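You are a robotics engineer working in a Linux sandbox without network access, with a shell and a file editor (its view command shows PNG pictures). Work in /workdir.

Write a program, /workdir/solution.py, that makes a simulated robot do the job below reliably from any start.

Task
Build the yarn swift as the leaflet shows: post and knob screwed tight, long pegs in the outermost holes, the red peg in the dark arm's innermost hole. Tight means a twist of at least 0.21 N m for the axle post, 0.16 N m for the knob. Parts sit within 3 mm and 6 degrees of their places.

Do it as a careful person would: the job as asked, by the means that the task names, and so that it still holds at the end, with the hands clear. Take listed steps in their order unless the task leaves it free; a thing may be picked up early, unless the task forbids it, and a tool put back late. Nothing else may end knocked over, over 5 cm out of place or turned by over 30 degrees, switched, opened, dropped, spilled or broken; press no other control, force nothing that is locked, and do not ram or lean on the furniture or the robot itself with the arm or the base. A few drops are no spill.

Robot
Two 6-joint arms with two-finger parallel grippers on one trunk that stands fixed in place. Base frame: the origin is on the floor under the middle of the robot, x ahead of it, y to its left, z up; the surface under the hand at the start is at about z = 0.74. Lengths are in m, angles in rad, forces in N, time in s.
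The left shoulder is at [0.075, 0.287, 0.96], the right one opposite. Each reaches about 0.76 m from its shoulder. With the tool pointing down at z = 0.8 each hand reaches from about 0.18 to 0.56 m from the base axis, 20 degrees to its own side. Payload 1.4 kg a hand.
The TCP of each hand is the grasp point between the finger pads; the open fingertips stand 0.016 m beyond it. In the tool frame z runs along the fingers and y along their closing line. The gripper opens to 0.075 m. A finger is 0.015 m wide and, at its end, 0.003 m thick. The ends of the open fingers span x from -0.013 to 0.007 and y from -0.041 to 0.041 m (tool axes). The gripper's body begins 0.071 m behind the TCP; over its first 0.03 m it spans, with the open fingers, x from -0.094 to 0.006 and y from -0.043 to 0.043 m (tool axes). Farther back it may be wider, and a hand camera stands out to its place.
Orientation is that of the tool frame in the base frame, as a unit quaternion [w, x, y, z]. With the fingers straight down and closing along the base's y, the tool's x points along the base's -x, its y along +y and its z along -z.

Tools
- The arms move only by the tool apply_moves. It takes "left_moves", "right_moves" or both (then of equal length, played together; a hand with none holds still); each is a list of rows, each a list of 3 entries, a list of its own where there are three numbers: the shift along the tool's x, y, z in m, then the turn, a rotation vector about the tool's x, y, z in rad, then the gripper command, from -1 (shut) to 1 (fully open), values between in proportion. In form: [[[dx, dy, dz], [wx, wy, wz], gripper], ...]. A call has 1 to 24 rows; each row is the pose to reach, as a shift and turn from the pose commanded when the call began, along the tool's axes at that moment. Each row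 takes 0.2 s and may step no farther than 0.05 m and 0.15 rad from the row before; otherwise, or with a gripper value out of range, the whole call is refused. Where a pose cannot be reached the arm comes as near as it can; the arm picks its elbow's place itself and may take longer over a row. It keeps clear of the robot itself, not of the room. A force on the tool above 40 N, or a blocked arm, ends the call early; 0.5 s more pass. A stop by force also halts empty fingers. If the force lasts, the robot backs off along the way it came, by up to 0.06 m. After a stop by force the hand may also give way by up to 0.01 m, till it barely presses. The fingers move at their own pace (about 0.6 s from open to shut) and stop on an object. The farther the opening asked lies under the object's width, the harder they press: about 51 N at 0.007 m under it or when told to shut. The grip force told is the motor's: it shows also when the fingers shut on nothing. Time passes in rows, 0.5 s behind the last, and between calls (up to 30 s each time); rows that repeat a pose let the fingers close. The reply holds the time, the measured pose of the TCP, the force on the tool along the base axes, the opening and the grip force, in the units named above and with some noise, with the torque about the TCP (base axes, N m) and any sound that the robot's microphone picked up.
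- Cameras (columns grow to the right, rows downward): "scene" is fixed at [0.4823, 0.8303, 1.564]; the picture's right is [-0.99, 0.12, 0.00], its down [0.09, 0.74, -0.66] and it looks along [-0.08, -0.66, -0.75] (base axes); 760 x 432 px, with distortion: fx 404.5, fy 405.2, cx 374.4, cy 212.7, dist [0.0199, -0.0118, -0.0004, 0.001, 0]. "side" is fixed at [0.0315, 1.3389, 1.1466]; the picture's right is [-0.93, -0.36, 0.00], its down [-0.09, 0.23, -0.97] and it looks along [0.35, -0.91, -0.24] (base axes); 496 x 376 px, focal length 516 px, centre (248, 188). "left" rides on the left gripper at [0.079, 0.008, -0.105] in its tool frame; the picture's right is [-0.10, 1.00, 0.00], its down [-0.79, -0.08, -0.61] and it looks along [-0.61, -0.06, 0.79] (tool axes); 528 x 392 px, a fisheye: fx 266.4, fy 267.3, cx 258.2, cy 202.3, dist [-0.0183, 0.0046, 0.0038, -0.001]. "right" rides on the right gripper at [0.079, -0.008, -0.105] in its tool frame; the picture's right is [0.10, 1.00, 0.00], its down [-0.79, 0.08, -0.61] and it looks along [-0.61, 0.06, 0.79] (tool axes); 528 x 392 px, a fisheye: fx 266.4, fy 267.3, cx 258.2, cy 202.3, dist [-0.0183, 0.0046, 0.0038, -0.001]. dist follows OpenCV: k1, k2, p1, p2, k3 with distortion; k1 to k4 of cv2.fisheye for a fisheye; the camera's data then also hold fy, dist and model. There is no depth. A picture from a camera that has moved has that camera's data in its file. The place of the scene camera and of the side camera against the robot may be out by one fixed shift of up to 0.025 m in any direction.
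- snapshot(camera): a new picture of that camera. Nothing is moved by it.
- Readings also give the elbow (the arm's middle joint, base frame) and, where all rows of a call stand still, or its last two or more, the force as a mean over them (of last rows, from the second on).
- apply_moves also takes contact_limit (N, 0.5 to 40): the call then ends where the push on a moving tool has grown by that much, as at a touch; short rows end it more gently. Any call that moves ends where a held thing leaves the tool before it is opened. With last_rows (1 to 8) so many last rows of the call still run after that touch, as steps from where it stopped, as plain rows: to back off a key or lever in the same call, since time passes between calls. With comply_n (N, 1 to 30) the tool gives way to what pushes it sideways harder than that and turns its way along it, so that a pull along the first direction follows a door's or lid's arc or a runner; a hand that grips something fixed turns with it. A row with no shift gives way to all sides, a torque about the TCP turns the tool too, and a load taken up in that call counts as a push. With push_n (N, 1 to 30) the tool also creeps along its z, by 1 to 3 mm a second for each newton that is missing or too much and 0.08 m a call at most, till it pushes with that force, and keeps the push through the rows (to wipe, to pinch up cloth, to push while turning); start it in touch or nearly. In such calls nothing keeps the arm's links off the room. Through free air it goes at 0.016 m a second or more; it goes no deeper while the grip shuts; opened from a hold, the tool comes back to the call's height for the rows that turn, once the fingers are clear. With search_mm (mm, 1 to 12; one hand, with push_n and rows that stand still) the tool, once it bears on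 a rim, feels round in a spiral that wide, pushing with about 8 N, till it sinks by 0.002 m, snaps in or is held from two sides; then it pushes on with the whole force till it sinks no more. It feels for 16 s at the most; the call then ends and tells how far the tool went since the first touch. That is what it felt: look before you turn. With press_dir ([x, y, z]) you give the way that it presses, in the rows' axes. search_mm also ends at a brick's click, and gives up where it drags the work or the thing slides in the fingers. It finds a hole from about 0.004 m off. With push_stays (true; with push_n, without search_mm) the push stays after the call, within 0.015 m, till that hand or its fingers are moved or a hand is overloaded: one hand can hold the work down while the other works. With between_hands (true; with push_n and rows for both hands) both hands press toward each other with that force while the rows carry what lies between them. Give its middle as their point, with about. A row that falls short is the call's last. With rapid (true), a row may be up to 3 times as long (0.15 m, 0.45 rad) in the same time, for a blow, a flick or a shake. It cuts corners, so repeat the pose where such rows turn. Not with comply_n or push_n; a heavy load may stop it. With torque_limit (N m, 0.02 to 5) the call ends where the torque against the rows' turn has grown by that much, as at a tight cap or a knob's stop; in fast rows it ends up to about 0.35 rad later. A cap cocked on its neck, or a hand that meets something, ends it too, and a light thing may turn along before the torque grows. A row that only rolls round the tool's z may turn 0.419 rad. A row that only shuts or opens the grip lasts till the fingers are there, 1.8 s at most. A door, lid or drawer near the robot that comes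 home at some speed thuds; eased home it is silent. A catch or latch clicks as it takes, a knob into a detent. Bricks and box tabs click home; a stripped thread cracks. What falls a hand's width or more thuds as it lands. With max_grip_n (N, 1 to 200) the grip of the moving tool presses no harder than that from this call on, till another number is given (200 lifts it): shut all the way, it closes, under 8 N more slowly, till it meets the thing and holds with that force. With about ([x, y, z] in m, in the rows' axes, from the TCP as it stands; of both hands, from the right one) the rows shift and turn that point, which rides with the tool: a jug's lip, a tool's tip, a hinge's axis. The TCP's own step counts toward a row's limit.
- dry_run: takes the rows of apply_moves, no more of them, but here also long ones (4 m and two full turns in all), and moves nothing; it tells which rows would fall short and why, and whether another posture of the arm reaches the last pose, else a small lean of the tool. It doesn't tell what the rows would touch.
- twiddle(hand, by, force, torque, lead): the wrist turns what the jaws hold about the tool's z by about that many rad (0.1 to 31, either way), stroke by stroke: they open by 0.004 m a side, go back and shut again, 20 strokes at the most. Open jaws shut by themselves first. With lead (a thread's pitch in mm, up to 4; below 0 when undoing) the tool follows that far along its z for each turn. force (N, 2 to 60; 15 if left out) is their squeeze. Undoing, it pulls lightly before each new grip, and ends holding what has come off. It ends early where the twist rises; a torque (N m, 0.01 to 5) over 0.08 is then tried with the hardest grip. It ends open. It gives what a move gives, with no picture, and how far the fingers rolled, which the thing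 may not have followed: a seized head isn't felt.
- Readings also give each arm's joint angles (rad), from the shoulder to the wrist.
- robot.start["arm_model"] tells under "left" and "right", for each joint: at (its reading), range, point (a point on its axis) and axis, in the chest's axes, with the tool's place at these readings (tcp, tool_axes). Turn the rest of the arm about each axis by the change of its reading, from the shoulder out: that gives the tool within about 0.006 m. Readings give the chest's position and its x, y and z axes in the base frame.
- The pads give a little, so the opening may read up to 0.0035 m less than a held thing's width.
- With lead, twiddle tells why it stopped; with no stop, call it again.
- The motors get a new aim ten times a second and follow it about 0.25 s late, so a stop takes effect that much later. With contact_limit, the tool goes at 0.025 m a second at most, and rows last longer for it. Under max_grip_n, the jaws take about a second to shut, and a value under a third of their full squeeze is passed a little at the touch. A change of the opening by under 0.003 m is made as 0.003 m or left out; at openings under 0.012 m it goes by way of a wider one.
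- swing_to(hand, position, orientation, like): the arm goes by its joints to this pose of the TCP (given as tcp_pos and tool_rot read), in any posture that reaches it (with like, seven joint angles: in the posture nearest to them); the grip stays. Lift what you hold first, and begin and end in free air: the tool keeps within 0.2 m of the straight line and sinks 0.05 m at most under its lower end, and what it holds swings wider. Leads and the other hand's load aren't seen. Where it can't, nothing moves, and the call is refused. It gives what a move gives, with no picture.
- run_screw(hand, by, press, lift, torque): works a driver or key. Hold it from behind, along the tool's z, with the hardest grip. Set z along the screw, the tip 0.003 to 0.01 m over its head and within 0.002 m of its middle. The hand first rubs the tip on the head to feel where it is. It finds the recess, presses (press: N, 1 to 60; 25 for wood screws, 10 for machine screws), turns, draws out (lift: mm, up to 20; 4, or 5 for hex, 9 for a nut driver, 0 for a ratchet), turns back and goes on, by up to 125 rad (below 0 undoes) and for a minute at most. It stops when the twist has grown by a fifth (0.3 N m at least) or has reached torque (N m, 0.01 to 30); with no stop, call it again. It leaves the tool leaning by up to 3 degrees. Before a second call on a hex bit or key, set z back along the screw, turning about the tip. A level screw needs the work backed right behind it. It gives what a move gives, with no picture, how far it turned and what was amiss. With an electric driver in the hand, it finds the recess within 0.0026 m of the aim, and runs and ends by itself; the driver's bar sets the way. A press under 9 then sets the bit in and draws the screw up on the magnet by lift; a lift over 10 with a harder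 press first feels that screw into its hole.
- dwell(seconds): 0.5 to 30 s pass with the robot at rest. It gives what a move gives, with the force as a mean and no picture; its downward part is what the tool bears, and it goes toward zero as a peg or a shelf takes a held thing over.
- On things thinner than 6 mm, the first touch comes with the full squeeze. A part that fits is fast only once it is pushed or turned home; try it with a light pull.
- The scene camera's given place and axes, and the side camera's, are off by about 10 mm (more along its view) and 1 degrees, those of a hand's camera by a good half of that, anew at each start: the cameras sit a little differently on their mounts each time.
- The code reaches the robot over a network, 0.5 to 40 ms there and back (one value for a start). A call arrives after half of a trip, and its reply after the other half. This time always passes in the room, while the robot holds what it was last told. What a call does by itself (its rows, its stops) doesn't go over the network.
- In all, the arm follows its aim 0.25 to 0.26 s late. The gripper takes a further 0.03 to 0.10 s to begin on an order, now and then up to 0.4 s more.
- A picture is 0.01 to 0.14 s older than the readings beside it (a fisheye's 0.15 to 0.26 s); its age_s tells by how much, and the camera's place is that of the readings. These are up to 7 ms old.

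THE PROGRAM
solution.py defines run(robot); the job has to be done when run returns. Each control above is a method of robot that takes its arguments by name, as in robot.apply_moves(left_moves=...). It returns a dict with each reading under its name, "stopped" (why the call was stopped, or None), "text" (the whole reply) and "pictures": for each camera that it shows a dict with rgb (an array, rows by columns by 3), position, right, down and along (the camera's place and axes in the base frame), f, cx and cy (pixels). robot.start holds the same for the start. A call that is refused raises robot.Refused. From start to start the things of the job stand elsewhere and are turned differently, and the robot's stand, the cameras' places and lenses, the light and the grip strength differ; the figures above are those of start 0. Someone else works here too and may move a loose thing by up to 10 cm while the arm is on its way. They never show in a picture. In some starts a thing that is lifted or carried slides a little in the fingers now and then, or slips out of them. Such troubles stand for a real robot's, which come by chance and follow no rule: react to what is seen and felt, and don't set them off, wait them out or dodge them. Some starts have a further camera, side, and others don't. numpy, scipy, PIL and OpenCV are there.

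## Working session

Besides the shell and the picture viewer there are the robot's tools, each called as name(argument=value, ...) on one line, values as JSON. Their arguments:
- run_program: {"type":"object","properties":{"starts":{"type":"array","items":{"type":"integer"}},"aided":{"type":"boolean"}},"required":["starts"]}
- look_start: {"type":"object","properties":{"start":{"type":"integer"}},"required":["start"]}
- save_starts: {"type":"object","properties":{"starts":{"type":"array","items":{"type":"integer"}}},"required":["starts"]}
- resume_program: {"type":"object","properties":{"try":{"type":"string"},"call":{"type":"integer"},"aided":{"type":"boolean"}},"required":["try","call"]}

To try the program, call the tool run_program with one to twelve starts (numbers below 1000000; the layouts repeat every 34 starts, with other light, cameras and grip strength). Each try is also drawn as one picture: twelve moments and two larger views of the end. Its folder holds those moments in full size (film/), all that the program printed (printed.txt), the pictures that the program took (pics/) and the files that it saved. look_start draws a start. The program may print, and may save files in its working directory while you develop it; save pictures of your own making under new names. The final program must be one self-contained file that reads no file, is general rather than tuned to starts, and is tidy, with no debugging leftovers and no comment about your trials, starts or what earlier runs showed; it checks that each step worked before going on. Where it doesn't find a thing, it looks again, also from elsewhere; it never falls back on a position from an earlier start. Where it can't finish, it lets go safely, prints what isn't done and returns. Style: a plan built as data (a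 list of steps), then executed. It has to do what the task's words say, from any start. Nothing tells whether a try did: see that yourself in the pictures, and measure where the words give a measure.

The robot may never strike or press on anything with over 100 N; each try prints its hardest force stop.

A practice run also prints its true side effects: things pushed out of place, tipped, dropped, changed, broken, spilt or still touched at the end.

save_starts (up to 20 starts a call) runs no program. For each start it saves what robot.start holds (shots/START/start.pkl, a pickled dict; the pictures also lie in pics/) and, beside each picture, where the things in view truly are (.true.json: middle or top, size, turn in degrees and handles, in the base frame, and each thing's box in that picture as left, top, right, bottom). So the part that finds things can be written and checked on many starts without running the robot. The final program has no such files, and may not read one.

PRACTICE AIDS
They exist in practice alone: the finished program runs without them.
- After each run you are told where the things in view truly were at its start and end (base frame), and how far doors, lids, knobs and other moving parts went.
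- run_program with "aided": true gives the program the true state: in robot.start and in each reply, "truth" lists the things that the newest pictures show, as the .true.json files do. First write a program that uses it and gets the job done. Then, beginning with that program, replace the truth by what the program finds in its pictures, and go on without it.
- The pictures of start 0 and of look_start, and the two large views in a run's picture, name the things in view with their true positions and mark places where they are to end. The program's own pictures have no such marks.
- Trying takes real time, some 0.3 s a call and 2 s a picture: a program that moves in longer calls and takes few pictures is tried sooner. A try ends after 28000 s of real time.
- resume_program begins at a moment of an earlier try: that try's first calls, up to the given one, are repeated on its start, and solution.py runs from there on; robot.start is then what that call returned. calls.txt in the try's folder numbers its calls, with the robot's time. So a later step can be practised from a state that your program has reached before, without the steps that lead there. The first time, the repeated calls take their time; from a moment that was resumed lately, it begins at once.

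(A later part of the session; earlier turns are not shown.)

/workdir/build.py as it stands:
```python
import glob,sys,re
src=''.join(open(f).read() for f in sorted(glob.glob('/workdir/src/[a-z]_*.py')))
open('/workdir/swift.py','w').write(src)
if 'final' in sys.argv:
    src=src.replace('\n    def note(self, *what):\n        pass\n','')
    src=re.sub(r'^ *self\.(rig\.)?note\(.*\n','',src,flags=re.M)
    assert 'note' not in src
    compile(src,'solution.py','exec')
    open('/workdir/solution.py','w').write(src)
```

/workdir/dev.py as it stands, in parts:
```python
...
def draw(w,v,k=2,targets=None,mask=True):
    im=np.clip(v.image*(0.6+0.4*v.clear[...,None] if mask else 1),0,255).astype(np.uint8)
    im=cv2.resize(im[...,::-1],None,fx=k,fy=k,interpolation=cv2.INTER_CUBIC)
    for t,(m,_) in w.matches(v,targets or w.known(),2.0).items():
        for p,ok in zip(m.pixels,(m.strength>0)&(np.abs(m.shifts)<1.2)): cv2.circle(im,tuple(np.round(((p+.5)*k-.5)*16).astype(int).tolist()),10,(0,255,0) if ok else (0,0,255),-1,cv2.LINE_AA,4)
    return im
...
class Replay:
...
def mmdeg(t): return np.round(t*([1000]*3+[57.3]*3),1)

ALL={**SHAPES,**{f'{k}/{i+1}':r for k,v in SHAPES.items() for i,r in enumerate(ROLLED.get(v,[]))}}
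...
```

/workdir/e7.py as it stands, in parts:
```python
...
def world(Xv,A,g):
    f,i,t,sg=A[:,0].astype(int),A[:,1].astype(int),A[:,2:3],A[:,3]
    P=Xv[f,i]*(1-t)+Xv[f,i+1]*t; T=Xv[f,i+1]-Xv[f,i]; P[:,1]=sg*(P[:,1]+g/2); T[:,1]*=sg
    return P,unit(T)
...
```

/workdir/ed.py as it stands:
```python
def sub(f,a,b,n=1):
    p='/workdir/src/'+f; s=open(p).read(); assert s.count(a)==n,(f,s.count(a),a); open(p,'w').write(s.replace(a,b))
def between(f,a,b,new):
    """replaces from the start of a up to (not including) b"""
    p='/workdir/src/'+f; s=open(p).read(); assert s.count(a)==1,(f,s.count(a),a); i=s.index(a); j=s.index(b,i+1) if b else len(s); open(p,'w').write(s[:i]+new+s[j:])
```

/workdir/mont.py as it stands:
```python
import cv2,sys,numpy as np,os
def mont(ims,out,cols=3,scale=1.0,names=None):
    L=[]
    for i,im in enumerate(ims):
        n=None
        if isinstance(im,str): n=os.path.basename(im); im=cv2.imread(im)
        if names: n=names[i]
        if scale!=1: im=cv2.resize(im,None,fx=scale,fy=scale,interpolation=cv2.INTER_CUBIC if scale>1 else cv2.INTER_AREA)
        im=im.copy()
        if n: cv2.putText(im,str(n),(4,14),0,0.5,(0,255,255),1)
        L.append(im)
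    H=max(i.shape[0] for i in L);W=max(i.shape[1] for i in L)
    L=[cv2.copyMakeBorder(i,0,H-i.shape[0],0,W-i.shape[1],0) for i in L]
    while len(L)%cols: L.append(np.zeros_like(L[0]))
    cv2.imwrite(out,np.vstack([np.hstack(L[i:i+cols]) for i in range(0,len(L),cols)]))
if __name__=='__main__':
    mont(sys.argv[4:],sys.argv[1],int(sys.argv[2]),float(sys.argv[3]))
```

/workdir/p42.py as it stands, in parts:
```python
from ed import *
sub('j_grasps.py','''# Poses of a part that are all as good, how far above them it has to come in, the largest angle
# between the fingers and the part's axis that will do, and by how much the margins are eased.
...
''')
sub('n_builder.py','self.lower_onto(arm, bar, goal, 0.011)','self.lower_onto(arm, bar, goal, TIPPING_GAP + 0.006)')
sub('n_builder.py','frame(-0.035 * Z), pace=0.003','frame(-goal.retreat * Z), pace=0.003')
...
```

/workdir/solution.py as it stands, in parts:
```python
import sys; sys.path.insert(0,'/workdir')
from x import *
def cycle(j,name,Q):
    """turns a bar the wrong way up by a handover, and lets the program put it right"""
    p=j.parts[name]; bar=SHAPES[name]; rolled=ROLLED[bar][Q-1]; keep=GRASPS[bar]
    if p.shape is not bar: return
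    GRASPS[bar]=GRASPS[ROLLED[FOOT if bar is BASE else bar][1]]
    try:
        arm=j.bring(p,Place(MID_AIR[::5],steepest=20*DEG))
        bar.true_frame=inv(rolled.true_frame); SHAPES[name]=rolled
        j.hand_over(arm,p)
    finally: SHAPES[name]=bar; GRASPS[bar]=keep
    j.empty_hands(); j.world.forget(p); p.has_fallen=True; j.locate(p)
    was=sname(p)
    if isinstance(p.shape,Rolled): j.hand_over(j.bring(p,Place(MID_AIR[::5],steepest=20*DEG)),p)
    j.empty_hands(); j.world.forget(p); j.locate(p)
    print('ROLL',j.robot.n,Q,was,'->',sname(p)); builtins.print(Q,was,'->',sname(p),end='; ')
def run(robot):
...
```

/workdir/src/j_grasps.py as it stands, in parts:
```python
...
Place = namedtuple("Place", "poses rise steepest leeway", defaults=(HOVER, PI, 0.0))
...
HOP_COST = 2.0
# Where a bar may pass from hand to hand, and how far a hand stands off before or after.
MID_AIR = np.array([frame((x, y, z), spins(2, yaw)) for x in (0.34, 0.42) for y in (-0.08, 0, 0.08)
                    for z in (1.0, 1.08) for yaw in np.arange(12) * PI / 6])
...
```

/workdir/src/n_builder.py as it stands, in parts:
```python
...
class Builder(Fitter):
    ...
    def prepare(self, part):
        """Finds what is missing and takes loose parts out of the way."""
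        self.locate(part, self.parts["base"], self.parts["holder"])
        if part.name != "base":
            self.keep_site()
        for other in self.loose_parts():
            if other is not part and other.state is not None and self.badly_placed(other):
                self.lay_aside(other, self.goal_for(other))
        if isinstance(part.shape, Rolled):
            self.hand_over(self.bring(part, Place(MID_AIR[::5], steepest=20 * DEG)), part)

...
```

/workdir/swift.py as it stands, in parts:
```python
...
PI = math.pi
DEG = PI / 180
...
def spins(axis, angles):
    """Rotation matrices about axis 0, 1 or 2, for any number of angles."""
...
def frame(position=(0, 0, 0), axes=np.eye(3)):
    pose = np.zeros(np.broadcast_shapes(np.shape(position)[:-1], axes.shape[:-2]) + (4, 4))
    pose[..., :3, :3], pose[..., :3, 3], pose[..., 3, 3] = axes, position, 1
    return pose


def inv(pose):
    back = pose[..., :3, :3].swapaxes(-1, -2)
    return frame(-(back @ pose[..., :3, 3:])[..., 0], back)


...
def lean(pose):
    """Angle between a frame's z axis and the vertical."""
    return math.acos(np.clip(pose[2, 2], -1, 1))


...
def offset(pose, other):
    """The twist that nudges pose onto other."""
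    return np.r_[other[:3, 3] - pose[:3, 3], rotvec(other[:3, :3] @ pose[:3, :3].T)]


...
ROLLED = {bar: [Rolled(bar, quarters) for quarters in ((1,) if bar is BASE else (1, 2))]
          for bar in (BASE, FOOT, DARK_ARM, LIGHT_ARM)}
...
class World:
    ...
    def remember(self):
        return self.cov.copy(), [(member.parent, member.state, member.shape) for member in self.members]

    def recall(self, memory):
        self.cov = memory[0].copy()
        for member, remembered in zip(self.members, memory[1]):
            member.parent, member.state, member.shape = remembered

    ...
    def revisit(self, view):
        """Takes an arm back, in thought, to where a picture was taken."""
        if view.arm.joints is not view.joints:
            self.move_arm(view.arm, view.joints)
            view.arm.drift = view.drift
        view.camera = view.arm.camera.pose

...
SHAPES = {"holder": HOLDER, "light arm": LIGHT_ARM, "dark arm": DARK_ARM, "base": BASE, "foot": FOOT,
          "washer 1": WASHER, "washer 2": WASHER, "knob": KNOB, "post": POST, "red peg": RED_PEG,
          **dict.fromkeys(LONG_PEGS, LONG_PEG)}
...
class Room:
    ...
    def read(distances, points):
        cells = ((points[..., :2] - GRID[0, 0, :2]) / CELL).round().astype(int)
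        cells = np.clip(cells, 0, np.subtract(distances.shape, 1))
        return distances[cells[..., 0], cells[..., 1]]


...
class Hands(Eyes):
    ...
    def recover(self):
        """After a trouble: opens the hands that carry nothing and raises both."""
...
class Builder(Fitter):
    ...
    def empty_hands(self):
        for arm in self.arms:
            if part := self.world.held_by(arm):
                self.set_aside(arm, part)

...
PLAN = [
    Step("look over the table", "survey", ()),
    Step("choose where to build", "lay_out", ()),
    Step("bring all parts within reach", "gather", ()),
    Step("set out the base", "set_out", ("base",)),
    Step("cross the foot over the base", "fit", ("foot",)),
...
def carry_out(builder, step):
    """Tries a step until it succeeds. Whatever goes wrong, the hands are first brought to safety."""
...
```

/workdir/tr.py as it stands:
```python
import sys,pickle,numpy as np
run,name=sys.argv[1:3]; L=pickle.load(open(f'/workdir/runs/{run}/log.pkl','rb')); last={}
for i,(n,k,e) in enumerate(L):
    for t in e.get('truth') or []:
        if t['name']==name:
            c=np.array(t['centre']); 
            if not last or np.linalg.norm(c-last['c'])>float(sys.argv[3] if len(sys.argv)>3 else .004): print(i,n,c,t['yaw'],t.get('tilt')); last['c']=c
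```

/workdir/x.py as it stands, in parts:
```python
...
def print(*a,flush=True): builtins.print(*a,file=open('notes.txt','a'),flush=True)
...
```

```bash
cd /workdir && for r in 042_start0 042_start7; do echo == $r; grep -v "^\[[0-9]*\]   held" runs/$r/notes.txt | cut -c1-190 | head -70; done
```

```text
== 042_start0
[31] agreement [np.float64(0.9), np.float64(0.36)] 1
[31] agreement [np.float64(0.89), np.float64(0.62)] 0
[31] agreement [np.float64(0.91), np.float64(0.9)] 0
[31] hop foot left [ 0.08  -0.     0.019] 2.88 [ 0.34 -0.08  1.  ]
[33] ASTRAY foot [[  0.01 134.  ]] [0.95 0.6 ] [0.25  0.046 0.74 ]
[33]    -> None
TROUBLE foot 2 the foot has moved
[37] hop dark arm left [-0.088 -0.     0.02 ] 2.88 [ 0.34 -0.08  1.  ]
[46] handover left [0.34 0.08 1.08] -120.0 45.0 [-0.088 -0.     0.02 ] [0.111 0.003 0.01 ]
[55] taken [-1.5  0.5 -0.6 -0.3 -0.2 -0.3] 0.02 [ 0.4 -0.6 -0.6]
[76] hop dark arm right [0.114 0.    0.02 ] 2.88 [ 0.34 -0.08  1.  ]
[93] hop dark arm right [0.114 0.    0.02 ] 2.88 [ 0.34 -0.08  1.  ]
[109] hop dark arm right [0.089 0.    0.02 ] 2.88 [ 0.34 -0.08  1.  ]
[125] hop dark arm right [0.089 0.    0.02 ] 2.88 [ 0.34 -0.08  1.  ]
[141] hop dark arm right [ 0.089 -0.     0.02 ] 2.88 [ 0.34 -0.08  1.  ]
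[157] hop dark arm right [0.089 0.    0.02 ] 2.88 [ 0.34 -0.08  1.  ]
TROUBLE dark arm 1 the dark arm doesn't stay in the hand as needed
[176] hop light arm left [-0.088 -0.     0.02 ] 2.88 [ 0.34 -0.08  1.  ]
[186] handover left [0.42 0.   1.08] -150.0 90.0 [-0.088 -0.     0.02 ] [ 0.089  0.    -0.   ]
[196] taken [ 1.   0.9 -0.4  0.  -0.1 -0.1] 0.032 [-0.4 -0.5 -0.8]
[216] hop light arm right [0.113 0.    0.02 ] 2.88 [ 0.34 -0.08  1.  ]
[232] hop light arm right [ 0.088 -0.     0.02 ] 2.88 [ 0.34 -0.08  1.  ]
[248] hop light arm right [0.088 0.    0.02 ] 2.88 [ 0.34 -0.08  1.  ]
[264] hop light arm right [0.113 0.    0.02 ] 2.88 [ 0.34 -0.08  1.  ]
[280] hop light arm right [0.113 0.    0.02 ] 2.88 [ 0.34 -0.08  1.  ]
[296] hop light arm right [0.088 0.    0.02 ] 2.88 [ 0.34 -0.08  1.  ]
TROUBLE light arm 2 the light arm doesn't stay in the hand as needed
[315] hop base left [-0.09   0.     0.019] 2.88 [ 0.34 -0.08  1.  ]
[325] handover left [0.34 0.08 1.  ] -120.0 22.5 [-0.09   0.     0.019] [ 0.085 -0.001  0.012]
[334] taken [-0.5 -0.1  0.4  0.  -0.  -0.2] 0.024 [ 0.9 -1.5  0.2]
[354] hop base left [-0.089  0.     0.02 ] 2.88 [ 0.34 -0.08  1.  ]
[363] handover left [0.34 0.08 1.  ] 0.0 22.5 [-0.089  0.     0.02 ] [-0.005 -0.007  0.02 ]
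[371] taken [ 0.7  1.  -1.1 -0.1  0.4 -0.1] 0.04 [-1.5 -0.3 -0.2]
ROLL 392 1 base/1 -> base
[392] hop foot left [-0.088  0.     0.02 ] 2.88 [ 0.34 -0.08  1.  ]
[401] handover left [0.34 0.08 1.  ] -120.0 22.5 [-0.088  0.     0.02 ] [ 0.085 -0.     0.012]
[408] taken [-1.3 -0.9  0.5 -0.3 -0.2  0.1] 0.024 [-0.3 -0.8  0.9]
[428] hop foot left [ 0.074 -0.     0.019] 2.88 [ 0.34 -0.08  1.  ]
[437] handover left [0.34 0.08 1.  ] 30.0 45.0 [ 0.074 -0.     0.019] [-0.039 -0.008  0.02 ]
[446] taken [-1.   0.   0.6 -0.3 -0.  -0.3] 0.04 [-0.6 -1.1  0.3]
ROLL 465 1 foot/1 -> foot
== 042_start7
[30] agreement [np.float64(0.95), np.float64(0.95)] 0
[30] hop foot right [-0.088 -0.     0.02 ] 2.88 [ 0.34 -0.08  1.  ]
[32] ASTRAY foot [[  0.09 165.93]] [0.13 1.  ] [ 0.454 -0.148  0.74 ]
[32]    -> [ 0.486 -0.149  0.74 ]
TROUBLE foot 2 the foot has moved
[36] ASTRAY foot [[  0.11 157.95]] [0.13 1.  ] [ 0.486 -0.149  0.74 ]
[36]    -> [ 0.52 -0.15  0.74]
[36] hop dark arm left [-0.088  0.     0.02 ] 2.88 [ 0.34 -0.08  1.  ]
[46] handover left [0.34 0.08 1.  ] -120.0 45.0 [-0.088  0.     0.02 ] [0.088 0.004 0.01 ]
[50] ASTRAY dark arm [[ 0.16 91.43]] [0.   0.71] [0.339 0.084 0.987]
[50]    -> [0.343 0.083 0.982]
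[55] taken [ 0.1  0.7 -2.2  0.1 -0.2 -0. ] 0.02 [ 1.3 -0.7 -0.3]
[70] ASTRAY foot [[  0.15 140.03]] [0.06 1.  ] [ 0.52  -0.149  0.74 ]
[70]    -> [ 0.538 -0.149  0.74 ]
[74] hop dark arm right [ 0.089 -0.     0.02 ] 2.88 [ 0.34 -0.08  1.  ]
[83] handover right [ 0.34 -0.08  1.  ] 180.0 22.5 [ 0.089 -0.     0.02 ] [ 0.003 -0.009  0.016]
[91] taken [ 1.4 -0.5  0.5 -0.1 -0.1  0.1] 0.032 [-0.6  0.9 -0.4]
[95] ASTRAY post [[ 0.32 19.7 ]] [0. 0.] [ 0.363 -0.031  0.755]
[95]    -> None
ROLL 112 1 dark arm/1 -> dark arm
[112] hop light arm left [-0.088  0.     0.02 ] 2.88 [ 0.34 -0.08  1.  ]
[122] handover left [0.42 0.08 1.08] -150.0 90.0 [-0.088  0.     0.02 ] [ 0.089  0.    -0.   ]
[123] STOP stopped in row 7 (left hand): the held thing left the tool; the commanded pose is now the measured one ["left joints allow a turn about the tool's z of: [1.571, -2.618]", 'stopped
TROUBLE light arm 2 the left arm was stopped on its way
[133] hop base left [-0.088 -0.     0.02 ] 2.88 [ 0.34 -0.08  1.  ]
[142] handover left [0.42 0.   1.  ] -120.0 45.0 [-0.088 -0.     0.02 ] [ 0.085 -0.001  0.012]
[149] taken [-0.6  0.1 -1.1 -0.1  0.1  0.2] 0.024 [1.1 0.2 0.7]
[168] hop base left [ 0.089 -0.     0.02 ] 2.88 [ 0.34 -0.08  1.  ]
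[177] handover left [0.34 0.   1.  ] 60.0 45.0 [ 0.089 -0.     0.02 ] [-0.063 -0.008  0.02 ]
[186] taken [ 0.8  0.3  0.9 -0.1 -0.7  0.2] 0.04 [ 0.5 -0.6  0. ]
ROLL 205 1 base/1 -> base
[205] hop foot right [-0.088 -0.     0.02 ] 2.88 [ 0.34 -0.08  1.  ]
[215] handover right [0.34 0.08 1.  ] 0.0 45.0 [-0.088 -0.     0.02 ] [0.081 0.    0.012]
[223] taken [-0.1 -0.1 -2.3  0.   0.6  0.1] 0.024 [-0.6  1.2  0.3]
[244] hop foot right [-0.089  0.     0.02 ] 2.88 [ 0.34 -0.08  1.  ]
[254] handover right [ 0.34 -0.08  1.08] 120.0 45.0 [-0.089  0.     0.02 ] [ 0.038 -0.008  0.02 ]
[262] taken [ 3.5  2.7 -1.2  0.6 -0.5 -0. ] 0.04 [ 0.7  0.6 -0.6]
ROLL 281 1 foot/1 -> foot
```

```bash
cd /workdir && grep -A4 "^\[\(76\|93\|109\|216\|232\|248\)\] hop" runs/042_start0/notes.txt | cut -c1-170; sed -n '/^\[112\] hop/,/^\[133\]/p' runs/042_start7/notes.txt | cut -c1-330; python3 tr.py 042_start0 'dark arm' | sed -n 1,22p | cut -c1-170
```

```text
[76] hop dark arm right [0.114 0.    0.02 ] 2.88 [ 0.34 -0.08  1.  ]
[86]   held dark arm [0. 0. 0. 0. 0. 0.] [ 1.  69.2]
[88]   held dark arm [-0.  -0.1 -0.1 -0.  -0.   0. ] [ 1.   68.81]
[93] hop dark arm right [0.114 0.    0.02 ] 2.88 [ 0.34 -0.08  1.  ]
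[102]   held dark arm [0. 0. 0. 0. 0. 0.] [ 1.   61.09]
[104]   held dark arm [ 0.  -0.   0.1  0.   0.  -0. ] [ 1.   61.09]
[109] hop dark arm right [0.089 0.    0.02 ] 2.88 [ 0.34 -0.08  1.  ]
[118]   held dark arm [0. 0. 0. 0. 0. 0.] [ 1.   58.69]
[120]   held dark arm [-0.4 -0.   0.1 -0.   0.   0. ] [ 1.   57.22]
[125] hop dark arm right [0.089 0.    0.02 ] 2.88 [ 0.34 -0.08  1.  ]
[134]   held dark arm [0. 0. 0. 0. 0. 0.] [ 1.   71.56]
--
[216] hop light arm right [0.113 0.    0.02 ] 2.88 [ 0.34 -0.08  1.  ]
[225]   held light arm [0. 0. 0. 0. 0. 0.] [ 0.91 81.87]
[227]   held light arm [-0.1 -0.   0.1  0.1  0.  -0. ] [ 0.98 83.7 ]
[232] hop light arm right [ 0.088 -0.     0.02 ] 2.88 [ 0.34 -0.08  1.  ]
[241]   held light arm [0. 0. 0. 0. 0. 0.] [ 0.5  83.58]
[243]   held light arm [-0.1  0.   0.1 -0.   0.   0. ] [ 0.6  83.55]
[248] hop light arm right [0.088 0.    0.02 ] 2.88 [ 0.34 -0.08  1.  ]
[257]   held light arm [0. 0. 0. 0. 0. 0.] [ 0.7  84.37]
[259]   held light arm [-0.1  0.   0.1  0.1  0.  -0. ] [ 0.7  85.34]
[264] hop light arm right [0.113 0.    0.02 ] 2.88 [ 0.34 -0.08  1.  ]
[273]   held light arm [0. 0. 0. 0. 0. 0.] [ 0.9  82.74]
[112] hop light arm left [-0.088  0.     0.02 ] 2.88 [ 0.34 -0.08  1.  ]
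[122]   held light arm [0. 0. 0. 0. 0. 0.] [ 1.   81.77]
[122] handover left [0.42 0.08 1.08] -150.0 90.0 [-0.088  0.     0.02 ] [ 0.089  0.    -0.   ]
[123] STOP stopped in row 7 (left hand): the held thing left the tool; the commanded pose is now the measured one ["left joints allow a turn about the tool's z of: [1.571, -2.618]", 'stopped in row 7 (left hand): the held thing left the tool; the commanded pose is now the measured one']
TROUBLE light arm 2 the left arm was stopped on its way
[133] hop base left [-0.088 -0.     0.02 ] 2.88 [ 0.34 -0.08  1.  ]
0 start [0.505 0.394 0.75 ] 4.0 0
45 apply_moves [0.494 0.392 0.777] 4.0 2
47 apply_moves [0.491 0.228 0.944] -51.0 14
48 apply_moves [0.355 0.094 1.088] -113.0 39
49 apply_moves [0.33  0.085 1.075] -120.0 43
59 apply_moves [0.328 0.084 1.071] -121.0 42
61 apply_moves [ 0.473 -0.046  0.803] -135.0 89
63 apply_moves [ 0.485 -0.045  0.764] -135.0 90
64 apply_moves [ 0.49  -0.044  0.756] -136.0 91
85 apply_moves [ 0.478 -0.05   0.8  ] -136.0 89
89 apply_moves [ 0.492 -0.042  0.777] -135.0 91
90 apply_moves [ 0.486 -0.044  0.756] -135.0 90
101 apply_moves [ 0.477 -0.052  0.798] -135.0 89
103 apply_moves [ 0.478 -0.052  0.804] -135.0 90
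105 apply_moves [ 0.489 -0.041  0.775] -135.0 90
106 apply_moves [ 0.485 -0.042  0.756] -135.0 90
117 apply_moves [ 0.477 -0.045  0.8  ] -136.0 90
121 apply_moves [ 0.489 -0.042  0.777] -135.0 91
122 apply_moves [ 0.486 -0.044  0.756] -135.0 91
133 apply_moves [ 0.477 -0.048  0.8  ] -135.0 89
137 apply_moves [ 0.489 -0.043  0.776] -136.0 91
138 apply_moves [ 0.487 -0.044  0.756] -136.0 91
```

```bash
cd /workdir && sed -n 1,64p dev.py | cut -c1-220
```

```text
import sys; sys.path.insert(0,'/workdir')
import swift as S
from swift import *
import json,glob,pickle,time
from mont import mont
np.set_printoptions(precision=3,suppress=True,linewidth=220)
def things(s):
    th={}
    for f in glob.glob(f'/workdir/shots/{s%34}/pics/*.true.json'):
        for t in json.load(open(f))['things']: th[(t['name'],tuple(t['centre']))]=t
    return list(th.values())
NAMES={'swift base':'base','cross foot':'foot','dark arm':'dark arm','light arm':'light arm','peg holder':'holder','knob':'knob','axle post':'post','short peg':'red peg'}
def truthposes(th):
    out={}; k={'glide washer':0,'long peg':0}
    for t in sorted(th,key=lambda t:t['centre'][0]):
        n=t['name']; c=t['centre']; y=np.radians(t['yaw'])
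        if n in k: k[n]+=1; name=n.replace('glide ','')+f' {k[n]}'
        elif n in NAMES: name=NAMES[n]
        else: continue
        if n=='axle post' and t['tilt']>45: T=frame(c,rot(Z*y)@LYING)@frame((0,0,-.047))
        else: T=frame((c[0],c[1],t['foot_top_z'][0]),rot(Z*(y+(PI/2 if n=='peg holder' else 0))))
        out[name]=T
    return out
def shots(run):
    L=pickle.load(open(run+'/log.pkl','rb')); out=[]; last=None
    for l in L:
        if 'left_tcp_pos' in l[2]: last=l[2]
        if l[0]=='snapshot': out.append((l[1]['camera'],last,l[2]['pic']))
    return out
def q6(r,h): return np.delete(r[h+'_joint angles'],2)
def draw(w,v,k=2,targets=None,mask=True):
    im=np.clip(v.image*(0.6+0.4*v.clear[...,None] if mask else 1),0,255).astype(np.uint8)
    im=cv2.resize(im[...,::-1],None,fx=k,fy=k,interpolation=cv2.INTER_CUBIC)
    for t,(m,_) in w.matches(v,targets or w.known(),2.0).items():
        for p,ok in zip(m.pixels,(m.strength>0)&(np.abs(m.shifts)<1.2)): cv2.circle(im,tuple(np.round(((p+.5)*k-.5)*16).astype(int).tolist()),10,(0,255,0) if ok else (0,0,255),-1,cv2.LINE_AA,4)
    return im
class Log:
    """robot proxy that records calls"""
    def __init__(s,robot):
        s.r=robot; s.Refused=robot.Refused; s.start=robot.start; s.log=[('start',{},{k:v for k,v in robot.start.items() if k!='pictures'})]; s.n=0
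        s.log[0][2]['pictures']={k:s.pack(v) for k,v in robot.start.get('pictures',{}).items() if k in SIDES}
    def pack(s,p): return dict(p,rgb=cv2.imencode('.png',p['rgb'])[1])
    def __getattr__(s,name):
        f=getattr(s.r,name)
        def g(**k):
            s.n+=1
            try: r=f(**k)
            except s.Refused as e: s.log.append((name,k,{'refused':str(e)})); raise
            e=dict(r); e['pictures']={c:s.pack(p) for c,p in (r.get('pictures') or {}).items()}; s.log.append((name,k,e)); return r
        return g
    def save(s): pickle.dump(s.log,open('log.pkl','wb'))
def unpack(e):
    e=dict(e); e['pictures']={c:dict(p,rgb=cv2.imdecode(p['rgb'],1)) for c,p in e.get('pictures',{}).items()}; return e
class Replay:
    class Refused(Exception): pass
    def __init__(s,run): s.log=pickle.load(open(run+'/log.pkl','rb')); s.start=unpack(s.log[0][2]); s.n=0
    def __getattr__(s,name):
        def g(**k):
            s.n+=1; n,kk,e=s.log[s.n]; assert n==name,(s.n,n,name)
            if 'refused' in e: raise s.Refused(e['refused'])
            return unpack(e)
        return g
def mmdeg(t): return np.round(t*([1000]*3+[57.3]*3),1)
```

```bash
cd /workdir && export OMP_NUM_THREADS=1 && cat > t42.py <<'EOF'
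from dev import *
import swift
class J(Builder):
    def note(s,*w): pass
    def ratings(s,arm,part,place):
        r=super().ratings(arm,part,place)
        if place.poses[0,2,3]>.9: print(s.robot.n,part.name,'tilt',180-lean(inv(part.local))/DEG,mmdeg(offset(part.grasp,inv(part.local))),'best',r.max(),flush=True)
        return r
oldf=swift.firmly_held
def fh(p): r=oldf(p); print('firm',r,p.in_doubt,mmdeg(offset(p.grasp,inv(p.local)))); return r
swift.firmly_held=fh
src=open('solution.py').read().split('from x import *')[1].split('def run')[0].replace('builtins.','')
exec(src)
j=J(Replay('runs/042_start0'))
for st in PLAN[:3]: carry_out(j,st)
for name,Q in (('foot',2),('dark arm',1)):
    try: cycle(j,name,Q)
    except Trouble as e: print(e); j.recover(); j.empty_hands()
EOF
timeout 550 python3 t42.py 2>&1 | tail -22
```

```text
the foot has moved
firm True False [-1.2 -0.1 -2.  -0.   0.3  0.3]
46 dark arm tilt 14.746145290610173 [-1.2 -0.1 -2.  -0.   0.3  0.3] best -0.47967776035129306
firm True False [-0.3 -0.1 -0.   0.2 -0.1  0.1]
86 dark arm tilt 14.890192706344976 [-0.3 -0.1 -0.   0.2 -0.1  0.1] best -inf
firm True False [ 0.6 -0.2  0.5 -0.1 -0.3 -0.2]
102 dark arm tilt 14.725881136596882 [ 0.6 -0.2  0.5 -0.1 -0.3 -0.2] best -inf
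firm True False [ 2.6 -0.  -3.4  0.3 -0.1  0.2]
118 dark arm tilt 14.871272007798979 [ 2.6 -0.  -3.4  0.3 -0.1  0.2] best -inf
firm True False [-0.3 -0.1 -1.2  0.2  0.2  0.2]
134 dark arm tilt 15.240867401681129 [-0.3 -0.1 -1.2  0.2  0.2  0.2] best -inf
firm True False [ 0.2 -0.2  0.3 -0.1 -0.2 -0.3]
150 dark arm tilt 14.785769910352968 [ 0.2 -0.2  0.3 -0.1 -0.2 -0.3] best -inf
the dark arm doesn't stay in the hand as needed
```

```bash
cd /workdir && export OMP_NUM_THREADS=1 && python3 - <<'EOF'
from ed import *
sub('n_builder.py','Place(MID_AIR[::5], steepest=20 * DEG)','ALOFT')
sub('j_grasps.py','''# Where a bar may pass''','''# A bar that is to pass from hand to hand is first lifted by nearly upright fingers.
ALOFT = Place(frame((0.34, 0, 0.92), spins(2, np.arange(12) * PI / 6)), steepest=24 * DEG)
# Where it may pass''')
sub('j_grasps.py','# Where it may pass from hand to hand, and how','# Where it may pass, and how')
EOF
python3 build.py; sed -i 's/Place(MID_AIR\[::5\],steepest=20\*DEG)/ALOFT/' solution.py; for a in "7 dark_arm 1" "8 light_arm 2" "4 foot 2"; do set -- $a; timeout 180 python3 mc3.py $1 "${2/_/ }" $3 2 0 7 13 24 | cut -c1-200; done
```

```text
dark arm 1 8 of 8
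light arm 2 8 of 8
foot 2 8 of 8
```

run_program(starts=[0,13,21], aided=true)

```text
start 0: the program crashed; ended at 348 s after 135 calls; force stops 0; side effects: sw dark is still touched; picture: runs/043_start0/film.png
truly, at the start (base frame, m): swift base middle [0.398, 0.281, 0.758], turned -166.0 degrees; cross foot middle [0.247, 0.044, 0.752], turned 91.0 degrees; glide washer middle [0.589, 0.14, 0.744], turned 98.0 degrees; glide washer middle [0.385, -0.408, 0.744], turned 55.0 degrees; dark arm middle [0.505, 0.394, 0.75], turned 4.0 degrees; light arm middle [0.489, 0.517, 0.75], turned 16.0 degrees; long peg middle [0.466, -0.202, 0.803], turned -73.0 degrees; long peg middle [0.519, -0.185, 0.803], turned -73.0 degrees; long peg middle [0.571, -0.169, 0.803], turned -73.0 degrees; long peg middle [0.624, -0.153, 0.803], turned -73.0 degrees; short peg middle [0.414, -0.218, 0.779], turned -73.0 degrees; axle post middle [0.399, -0.309, 0.755], turned -166.0 degrees; knob middle [0.343, 0.161, 0.75], turned 155.0 degrees; peg holder middle [0.519, -0.185, 0.751], turned -73.0 degrees
truly, at the end (base frame, m): swift base middle [0.398, 0.281, 0.758], turned -166.0 degrees; cross foot middle [0.414, -0.121, 0.752], turned 22.0 degrees; glide washer middle [0.589, 0.14, 0.744], turned 98.0 degrees; glide washer middle [0.385, -0.408, 0.744], turned 55.0 degrees; dark arm middle [0.331, 0.082, 1.0], turned -120.0 degrees; light arm middle [0.489, 0.517, 0.75], turned 16.0 degrees; long peg middle [0.466, -0.202, 0.803], turned -73.0 degrees; long peg middle [0.519, -0.185, 0.803], turned -73.0 degrees; long peg middle [0.571, -0.169, 0.803], turned -73.0 degrees; long peg middle [0.624, -0.153, 0.803], turned -73.0 degrees;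 short peg middle [0.414, -0.218, 0.779], turned -73.0 degrees; axle post middle [0.399, -0.309, 0.755], turned -166.0 degrees; knob middle [0.343, 0.161, 0.75], turned 155.0 degrees; peg holder middle [0.519, -0.185, 0.751], turned -73.0 degrees
2 foot/2 -> foot; TROUBLE dark arm 1 there is no place for the dark arm
Traceback (most recent call last):
  File "solution.py", line 23, in run
    try: cycle(j,name,Q)
         ~~~~~^^^^^^^^^^
  File "solution.py", line 13, in cycle
    j.empty_hands(); j.world.forget(p); p.has_fallen=True; j.locate(p)
    ~~~~~~~~~~~~~^^
  File "/workdir/swift.py", line 2652, in empty_hands
    self.set_aside(arm, part)
    ~~~~~~~~~~~~~~^^^^^^^^^^^
  File "/workdir/swift.py", line 2647, in set_aside
    raise Trouble(f"there is no place for the {part.name}")
swift.Trouble: there is no place for the dark arm

During handling of the above exception, another exception occurred:

Traceback (most recent call last):
  File "solution.py", line 24, in run
    except Trouble as e: print('TROUBLE',name,Q,e); builtins.print('TROUBLE',name,Q,e); j.recover(); j.empty_hands()
                                                                                                     ~~~~~~~~~~~~~^^
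  File "/workdir/swift.py", line 2652, in empty_hands
    self.set_aside(arm, part)
    ~~~~~~~~~~~~~~^^^^^^^^^^^
  File "/workdir/swift.py", line 2647, in set_aside
    raise Trouble(f"there is no place for the {part.name}")
swift.Trouble: there is no place for the dark arm

start 13: the program ran to its end; ended at 939 s after 390 calls; force stops 0; side effects: none; picture: runs/043_start13/film.png
truly, at the start (base frame, m): swift base middle [0.561, 0.154, 0.758], turned 125.0 degrees; cross foot middle [0.432, -0.082, 0.752], turned -2.0 degrees; glide washer middle [0.509, -0.333, 0.744], turned 158.0 degrees; glide washer middle [0.33, 0.003, 0.744], turned -8.0 degrees; dark arm middle [0.511, 0.386, 0.75], turned 3.0 degrees; light arm middle [0.61, 0.52, 0.75], turned -20.0 degrees; long peg middle [0.485, -0.209, 0.803], turned -90.0 degrees; long peg middle [0.54, -0.209, 0.803], turned -90.0 degrees; long peg middle [0.595, -0.209, 0.803], turned -90.0 degrees; long peg middle [0.65, -0.209, 0.803], turned -90.0 degrees; short peg middle [0.43, -0.209, 0.779], turned -90.0 degrees; axle post middle [0.365, 0.094, 0.755], turned -93.0 degrees; knob middle [0.686, -0.117, 0.75], turned -35.0 degrees; peg holder middle [0.54, -0.209, 0.751], turned -90.0 degrees
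truly, at the end (base frame, m): 
2 foot/2 -> foot; 1 dark arm/1 -> dark arm; 2 light arm -> light arm; 1 base/1 -> base; 1 foot/1 -> foot;

start 21: the program crashed; ended at 418 s after 166 calls; force stops 0; side effects: sw dark is still touched; picture: runs/043_start21/film.png
truly, at the start (base frame, m): swift base middle [0.532, 0.117, 0.758], turned 113.0 degrees; cross foot middle [0.704, -0.005, 0.752], turned 96.0 degrees; glide washer middle [0.315, -0.226, 0.744], turned 171.0 degrees; glide washer middle [0.511, -0.122, 0.744], turned 145.0 degrees; dark arm middle [0.502, 0.307, 0.75], turned 2.0 degrees; light arm middle [0.556, 0.451, 0.75], turned -175.0 degrees; long peg middle [0.443, -0.25, 0.803], turned -92.0 degrees; long peg middle [0.498, -0.251, 0.803], turned -92.0 degrees; long peg middle [0.553, -0.253, 0.803], turned -92.0 degrees; long peg middle [0.608, -0.254, 0.803], turned -92.0 degrees; short peg middle [0.388, -0.248, 0.779], turned -92.0 degrees; axle post middle [0.368, -0.093, 0.755], turned -19.0 degrees; knob middle [0.534, -0.358, 0.75], turned -115.0 degrees; peg holder middle [0.498, -0.251, 0.751], turned -92.0 degrees
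truly, at the end (base frame, m): swift base middle [0.532, 0.117, 0.758], turned 113.0 degrees; cross foot middle [0.524, -0.036, 0.752], turned 135.0 degrees; glide washer middle [0.511, -0.122, 0.744], turned 145.0 degrees; dark arm middle [0.41, 0.013, 0.985], turned -119.0 degrees; light arm middle [0.556, 0.451, 0.75], turned -175.0 degrees; long peg middle [0.443, -0.25, 0.803], turned -92.0 degrees; long peg middle [0.498, -0.251, 0.803], turned -92.0 degrees; long peg middle [0.553, -0.253, 0.803], turned -92.0 degrees; long peg middle [0.608, -0.254, 0.803], turned -92.0 degrees; short peg middle [0.388, -0.248, 0.779], turned -92.0 degrees; axle post middle [0.368, -0.093, 0.755], turned -19.0 degrees; knob middle [0.534, -0.358, 0.75], turned -115.0 degrees; peg holder middle [0.498, -0.251, 0.751], turned -92.0 degrees
2 foot/2 -> foot; TROUBLE dark arm 1 there is no place for the dark arm
Traceback (most recent call last):
  File "solution.py", line 23, in run
    try: cycle(j,name,Q)
         ~~~~~^^^^^^^^^^
  File "solution.py", line 13, in cycle
    j.empty_hands(); j.world.forget(p); p.has_fallen=True; j.locate(p)
    ~~~~~~~~~~~~~^^
  File "/workdir/swift.py", line 2652, in empty_hands
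    self.set_aside(arm, part)
    ~~~~~~~~~~~~~~^^^^^^^^^^^
  File "/workdir/swift.py", line 2647, in set_aside
    raise Trouble(f"there is no place for the {part.name}")
swift.Trouble: there is no place for the dark arm

During handling of the above exception, another exception occurred:

Traceback (most recent call last):
  File "solution.py", line 24, in run
    except Trouble as e: print('TROUBLE',name,Q,e); builtins.print('TROUBLE',name,Q,e); j.recover(); j.empty_hands()
                                                                                                     ~~~~~~~~~~~~~^^
  File "/workdir/swift.py", line 2652, in empty_hands
    self.set_aside(arm, part)
    ~~~~~~~~~~~~~~^^^^^^^^^^^
  File "/workdir/swift.py", line 2647, in set_aside
    raise Trouble(f"there is no place for the {part.name}")
swift.Trouble: there is no place for the dark arm
```

```bash
cd /workdir && export OMP_NUM_THREADS=1 && grep -v "^\[[0-9]*\]   held" runs/043_start13/notes.txt | cut -c1-150 | sed -n 1,40p; python3 tr.py 043_start13 'light arm' | tail -5; sed -n 150,192p src/f_find.py
```

```text
[31] agreement [np.float64(0.78), np.float64(0.74)] 0
[31] agreement [np.float64(0.95), np.float64(0.86)] 0
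[31] hop foot left [-0.088 -0.     0.02 ] 2.88 [0.34 0.   0.92]
[40] handover left [0.42 0.08 1.08] -150.0 90.0 [-0.088 -0.     0.02 ] [0.08  0.    0.005]
[51] taken [ 0.4  0.6 -0.3  0.2 -0.  -0.1] 0.04 [-0.1  0.4  0.8]
[73] hop foot left [ 0.088 -0.     0.02 ] 2.88 [0.34 0.   0.92]
[83] handover left [0.42 0.08 1.08] 30.0 90.0 [ 0.088 -0.     0.02 ] [-0.03  -0.     0.005]
[93] taken [ 1.2 -0.3 -0.3  0.1  0.1 -0.2] 0.04 [-0.5 -1.  -0.5]
ROLL 116 2 foot/2 -> foot
[116] hop dark arm left [-0.088 -0.     0.02 ] 2.88 [0.34 0.   0.92]
[125] handover left [0.42 0.08 1.  ] -120.0 45.0 [-0.088 -0.     0.02 ] [0.111 0.003 0.01 ]
[134] taken [ 0.2 -1.3  0.5  0.1  0.2  0.3] 0.019 [ 0.  -0.8  0.8]
[154] hop dark arm right [0.089 0.    0.02 ] 2.88 [0.34 0.   0.92]
[158] ASTRAY holder [[  0.15 114.26]] [0.   0.54] [ 0.527 -0.218  0.74 ]
[158]    -> [ 0.528 -0.216  0.74 ]
[163] handover right [ 0.34 -0.08  1.  ] 180.0 22.5 [0.089 0.    0.02 ] [ 0.003 -0.009  0.016]
[171] taken [-1.3 -0.6 -0.1  0.6  0.2  0.2] 0.032 [-0.4  0.7  0.5]
ROLL 190 1 dark arm/1 -> dark arm
[190] hop light arm left [-0.113  0.     0.02 ] 2.88 [0.34 0.   0.92]
[199] handover left [0.42 0.   1.08] -150.0 90.0 [-0.113  0.     0.02 ] [ 0.089  0.    -0.   ]
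[208] taken [ 1.7 -0.3 -0.3  0.1 -0.6  0. ] 0.032 [ 1.  -0.9  0.2]
[222] ASTRAY holder [[  0.08 106.77]] [0. 1.] [ 0.528 -0.216  0.74 ]
[222]    -> [ 0.535 -0.222  0.74 ]
ROLL 237 2 light arm -> light arm
[237] hop base left [-0.088  0.     0.02 ] 2.88 [0.34 0.   0.92]
[246] handover left [0.42 0.   1.08] -120.0 67.5 [-0.088  0.     0.02 ] [ 0.085 -0.001  0.012]
[254] taken [ 0.3 -0.6 -0.7  0.3 -0.1  0.1] 0.024 [-0.3 -0.4  0.6]
[273] hop base right [ 0.089 -0.     0.02 ] 2.88 [0.34 0.   0.92]
[283] handover right [0.34 0.   1.  ] -150.0 45.0 [ 0.089 -0.     0.02 ] [-0.031 -0.007  0.02 ]
[291] taken [-1.  -1.3 -0.6 -0.2  0.2 -0.1] 0.04 [0.3 0.4 0.1]
[303] ASTRAY base [[  0.35 149.64]] [0.   0.73] [0.422 0.163 0.74 ]
[303]    -> [0.422 0.163 0.74 ]
ROLL 310 1 base/1 -> base
[310] hop foot left [-0.088  0.     0.02 ] 2.88 [0.34 0.   0.92]
[320] handover left [0.42 0.   1.  ] -120.0 45.0 [-0.088  0.     0.02 ] [ 0.085 -0.001  0.012]
[328] taken [-1.4 -0.6 -1.1 -0.1  0.1 -0.1] 0.024 [-0.5  0.1 -0.1]
[350] hop foot right [ 0.089 -0.     0.02 ] 2.88 [0.34 0.   0.92]
[360] handover right [0.42 0.08 1.  ] -150.0 45.0 [ 0.089 -0.     0.02 ] [ 0.005 -0.007  0.02 ]
[367] taken [ 0.6  1.1  0.5  0.   0.  -0.2] 0.04 [0.8 0.4 0. ]
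ROLL 389 1 foot/1 -> foot
214 apply_moves [ 0.575 -0.073  0.962] 151.0 111
215 apply_moves [ 0.481 -0.253  0.884] 116.0 160
216 apply_moves [ 0.396 -0.311  0.79 ] 114.0 179
218 apply_moves [ 0.396 -0.312  0.761] 114.0 179
219 apply_moves [ 0.398 -0.316  0.75 ] 114.0 179
        shares += world.support(view, [part]).values()
        merit += evidence(world, view, part)
        coloured = max(coloured, coverage(view, part, part.shape.colour)[0])
    share, length = np.transpose(shares)
    mean = share @ length / length.sum()
    if part.shape.round:
        # Any shadow has the knob's colour, so its edges have to speak for it.
        return mean > 0.58 and length.max() > 12 and coloured > 0.45 and (part.shape is not KNOB or merit > 3), merit
    return mean > 0.5 and share[length > 55].max(initial=0) > 0.8 and coloured > 0.45, merit


def try_guess(world, views, part, stance, footprint):
    """Fits a part on the table from a guess, and judges it."""
    others = [other for other in world.known() if other.root is not part]
    world.revisit(views[0])
    camera = views[0].arm.camera
    world.put(part, camera, inv(camera.pose) @ footprint @ stance.pose, spread(9, 8))
    lay(world, part, stance)
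    for view in views:
        world.revisit(view)
        world.fit(view, [part])
        if view is views[0] and not part.shape.round:
            slide_along(world, view, part)
    filled = part.name != "holder" or world.parts["red peg"].state is not None or fill_holder(world, views)
    fits, merit = judge(world, views, part)
    if any(overlap(part.shape, part.pose, other) > 3 * MM for other in others):
        return False, -np.inf
    return filled and fits, merit


def find_in_seat(world, views, part, parent, local, heights):
    """Looks for a part in a seat or caught at some height over it."""
    before, nearest, results = world.remember(), nearest_views(views, part.shape, parent.pose @ local), []
    for height in heights:
        world.put(part, parent, shifted(local, height * Z), spread((0.7, 0.7, 1.5), (1.5, 1.5, 3)))
        fits, merit = judge(world, nearest, part)
        results.append((merit, fits, world.remember()))
        world.recall(before)
    _, fits, memory = max(results, key=by_score)
    if fits:
        world.recall(memory)
    return fits
```

```bash
cd /workdir && export OMP_NUM_THREADS=1 && python3 tr.py 043_start13 'peg holder' | tail -5; cat > t42.py <<'EOF'
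from dev import *
import swift
class J(Builder):
    def note(s,*w): pass
old=swift.find_in_stance
def fis(world,room,views,part,shape,stance):
    r=old(world,room,views,part,shape,stance)
    if part.has_fallen:
        print(j.robot.n,part.name,next(k for k,v in ALL.items() if v is shape),len(views),r and round(r[0],1),r and r[1][1][world.members.index(part)][1][:2,3],flush=True)
        if part.name=='light arm' and r:
            m=world.remember(); world.recall(r[1]); ims=[]
            for v in views: world.revisit(v); ims.append(draw(world,v,1,[part]))
            cv2.imwrite(f'v/r{j.robot.n}_{[SHAPES[part.name],*ROLLED[SHAPES[part.name]]].index(shape)}.png',np.hstack(ims)); world.recall(m)
    return r
swift.find_in_stance=fis
src=open('solution.py').read().split('from x import *')[1].split('def run')[0].replace('builtins.','')
exec(src)
j=J(Replay('runs/043_start13'))
for st in PLAN[:3]: carry_out(j,st)
for name,Q in (('foot',2),('dark arm',1),('light arm',2)):
    try: cycle(j,name,Q)
    except Trouble as e: print(e); j.recover(); j.empty_hands()
EOF
timeout 570 python3 t42.py 2>&1 | tail -32; ls v/r*.png
```

```text
0 start [ 0.54  -0.209  0.751] -90.0 0
73 foot foot 3 None None
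73 foot foot/1 3 None None
73 foot foot/2 3 243.6 [ 0.525 -0.002]
116 foot foot 3 217.9 [ 0.53  -0.002]
116 foot foot/1 3 None None
116 foot foot/2 3 161.2 [ 0.53  -0.002]
ROLL 116 2 foot/2 -> foot
2 foot/2 -> foot; 154 dark arm dark arm 3 None None
154 dark arm dark arm/1 3 181.3 [ 0.561 -0.28 ]
154 dark arm dark arm/2 3 None None
190 dark arm dark arm 3 372.4 [0.596 0.284]
190 dark arm dark arm/1 3 68.2 [0.59  0.283]
190 dark arm dark arm/2 3 284.8 [0.596 0.285]
ROLL 190 1 dark arm/1 -> dark arm
1 dark arm/1 -> dark arm; 229 light arm light arm 3 245.1 [ 0.382 -0.321]
229 light arm light arm/1 3 None None
229 light arm light arm/2 3 243.2 [ 0.382 -0.321]
237 light arm light arm 3 236.8 [ 0.382 -0.321]
237 light arm light arm/1 3 None None
237 light arm light arm/2 3 231.9 [ 0.382 -0.321]
ROLL 237 2 light arm -> light arm
2 light arm -> light arm; v/r0.png
v/r11.png
v/r14.png
v/r16.png
v/r18.png
v/r21.png
v/r229_0.png
v/r229_2.png
v/r237_0.png
v/r237_2.png
v/r28.png
v/r3.png
v/r31.png
v/r6.png
```

```bash
cd /workdir && python3 -c "
import cv2,numpy as np
cv2.imwrite('v/a.png',np.vstack([cv2.imread('v/r229_0.png'),cv2.imread('v/r229_2.png')]))"; grep -n "def evidence" -A12 src/f_find.py; grep -n "def slide_along" -A14 src/f_find.py; grep -n "def nearest_views" -A12 src/f_find.py
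```

```text
80:def evidence(world, view, part):
81-    """Edges and colours that speak for a part's shape and pose, less those that are missing."""
82-    total = -3 * colour_at(view, BLUE, apply(part.pose, part.shape.balls[:, :3])).sum()
83-    for match, _ in world.matches(view, [part], 2.0).values():
84-        total += match.weights @ (np.minimum(1, match.strength / 2.5) * (np.abs(match.shifts) < 1.2) - 0.5)
85-    return total
86-
87-
88-def best_move(world, part, moves, measure):
89-    """The pose in its parent to which one of the moves takes a part, at which a measure is largest."""
90-    def measured(local):
91-        with world.supposing(part, local):
92-            return measure()
96:def slide_along(world, view, bar):
97-    """Settles where along its length a bar lies, which its sides alone leave open."""
98-    def edges():
99-        return evidence(world, view, bar)
100-
101-    start, merit = bar.local, edges()
102-    for step, count in ((0.02, 9), (2 * MM, 18)):
103-        bar.state = best_move(world, bar, frame(np.outer(outward(step, count), X)), edges)
104-        if edges() < merit + 4:
105-            bar.state = start
106-            return
107-    world.loosen(bar, JOSTLED)
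108-    world.fit(view, [bar])
109-
110-
140:def nearest_views(views, shape, pose):
141-    return sorted(views, key=lambda view: view.distance(apply(pose, shape.balls[:, :3])))[:3]
142-
143-
144-def judge(world, views, part):
145-    """Tells whether the pictures bear out a part's pose, and how well."""
146-    shares, merit, coloured = [(0, 1e-6)], 0, 0
147-    for view in views:
148-        world.revisit(view)
149-        world.fit(view, [part])
150-        shares += world.support(view, [part]).values()
151-        merit += evidence(world, view, part)
152-        coloured = max(coloured, coverage(view, part, part.shape.colour)[0])
```

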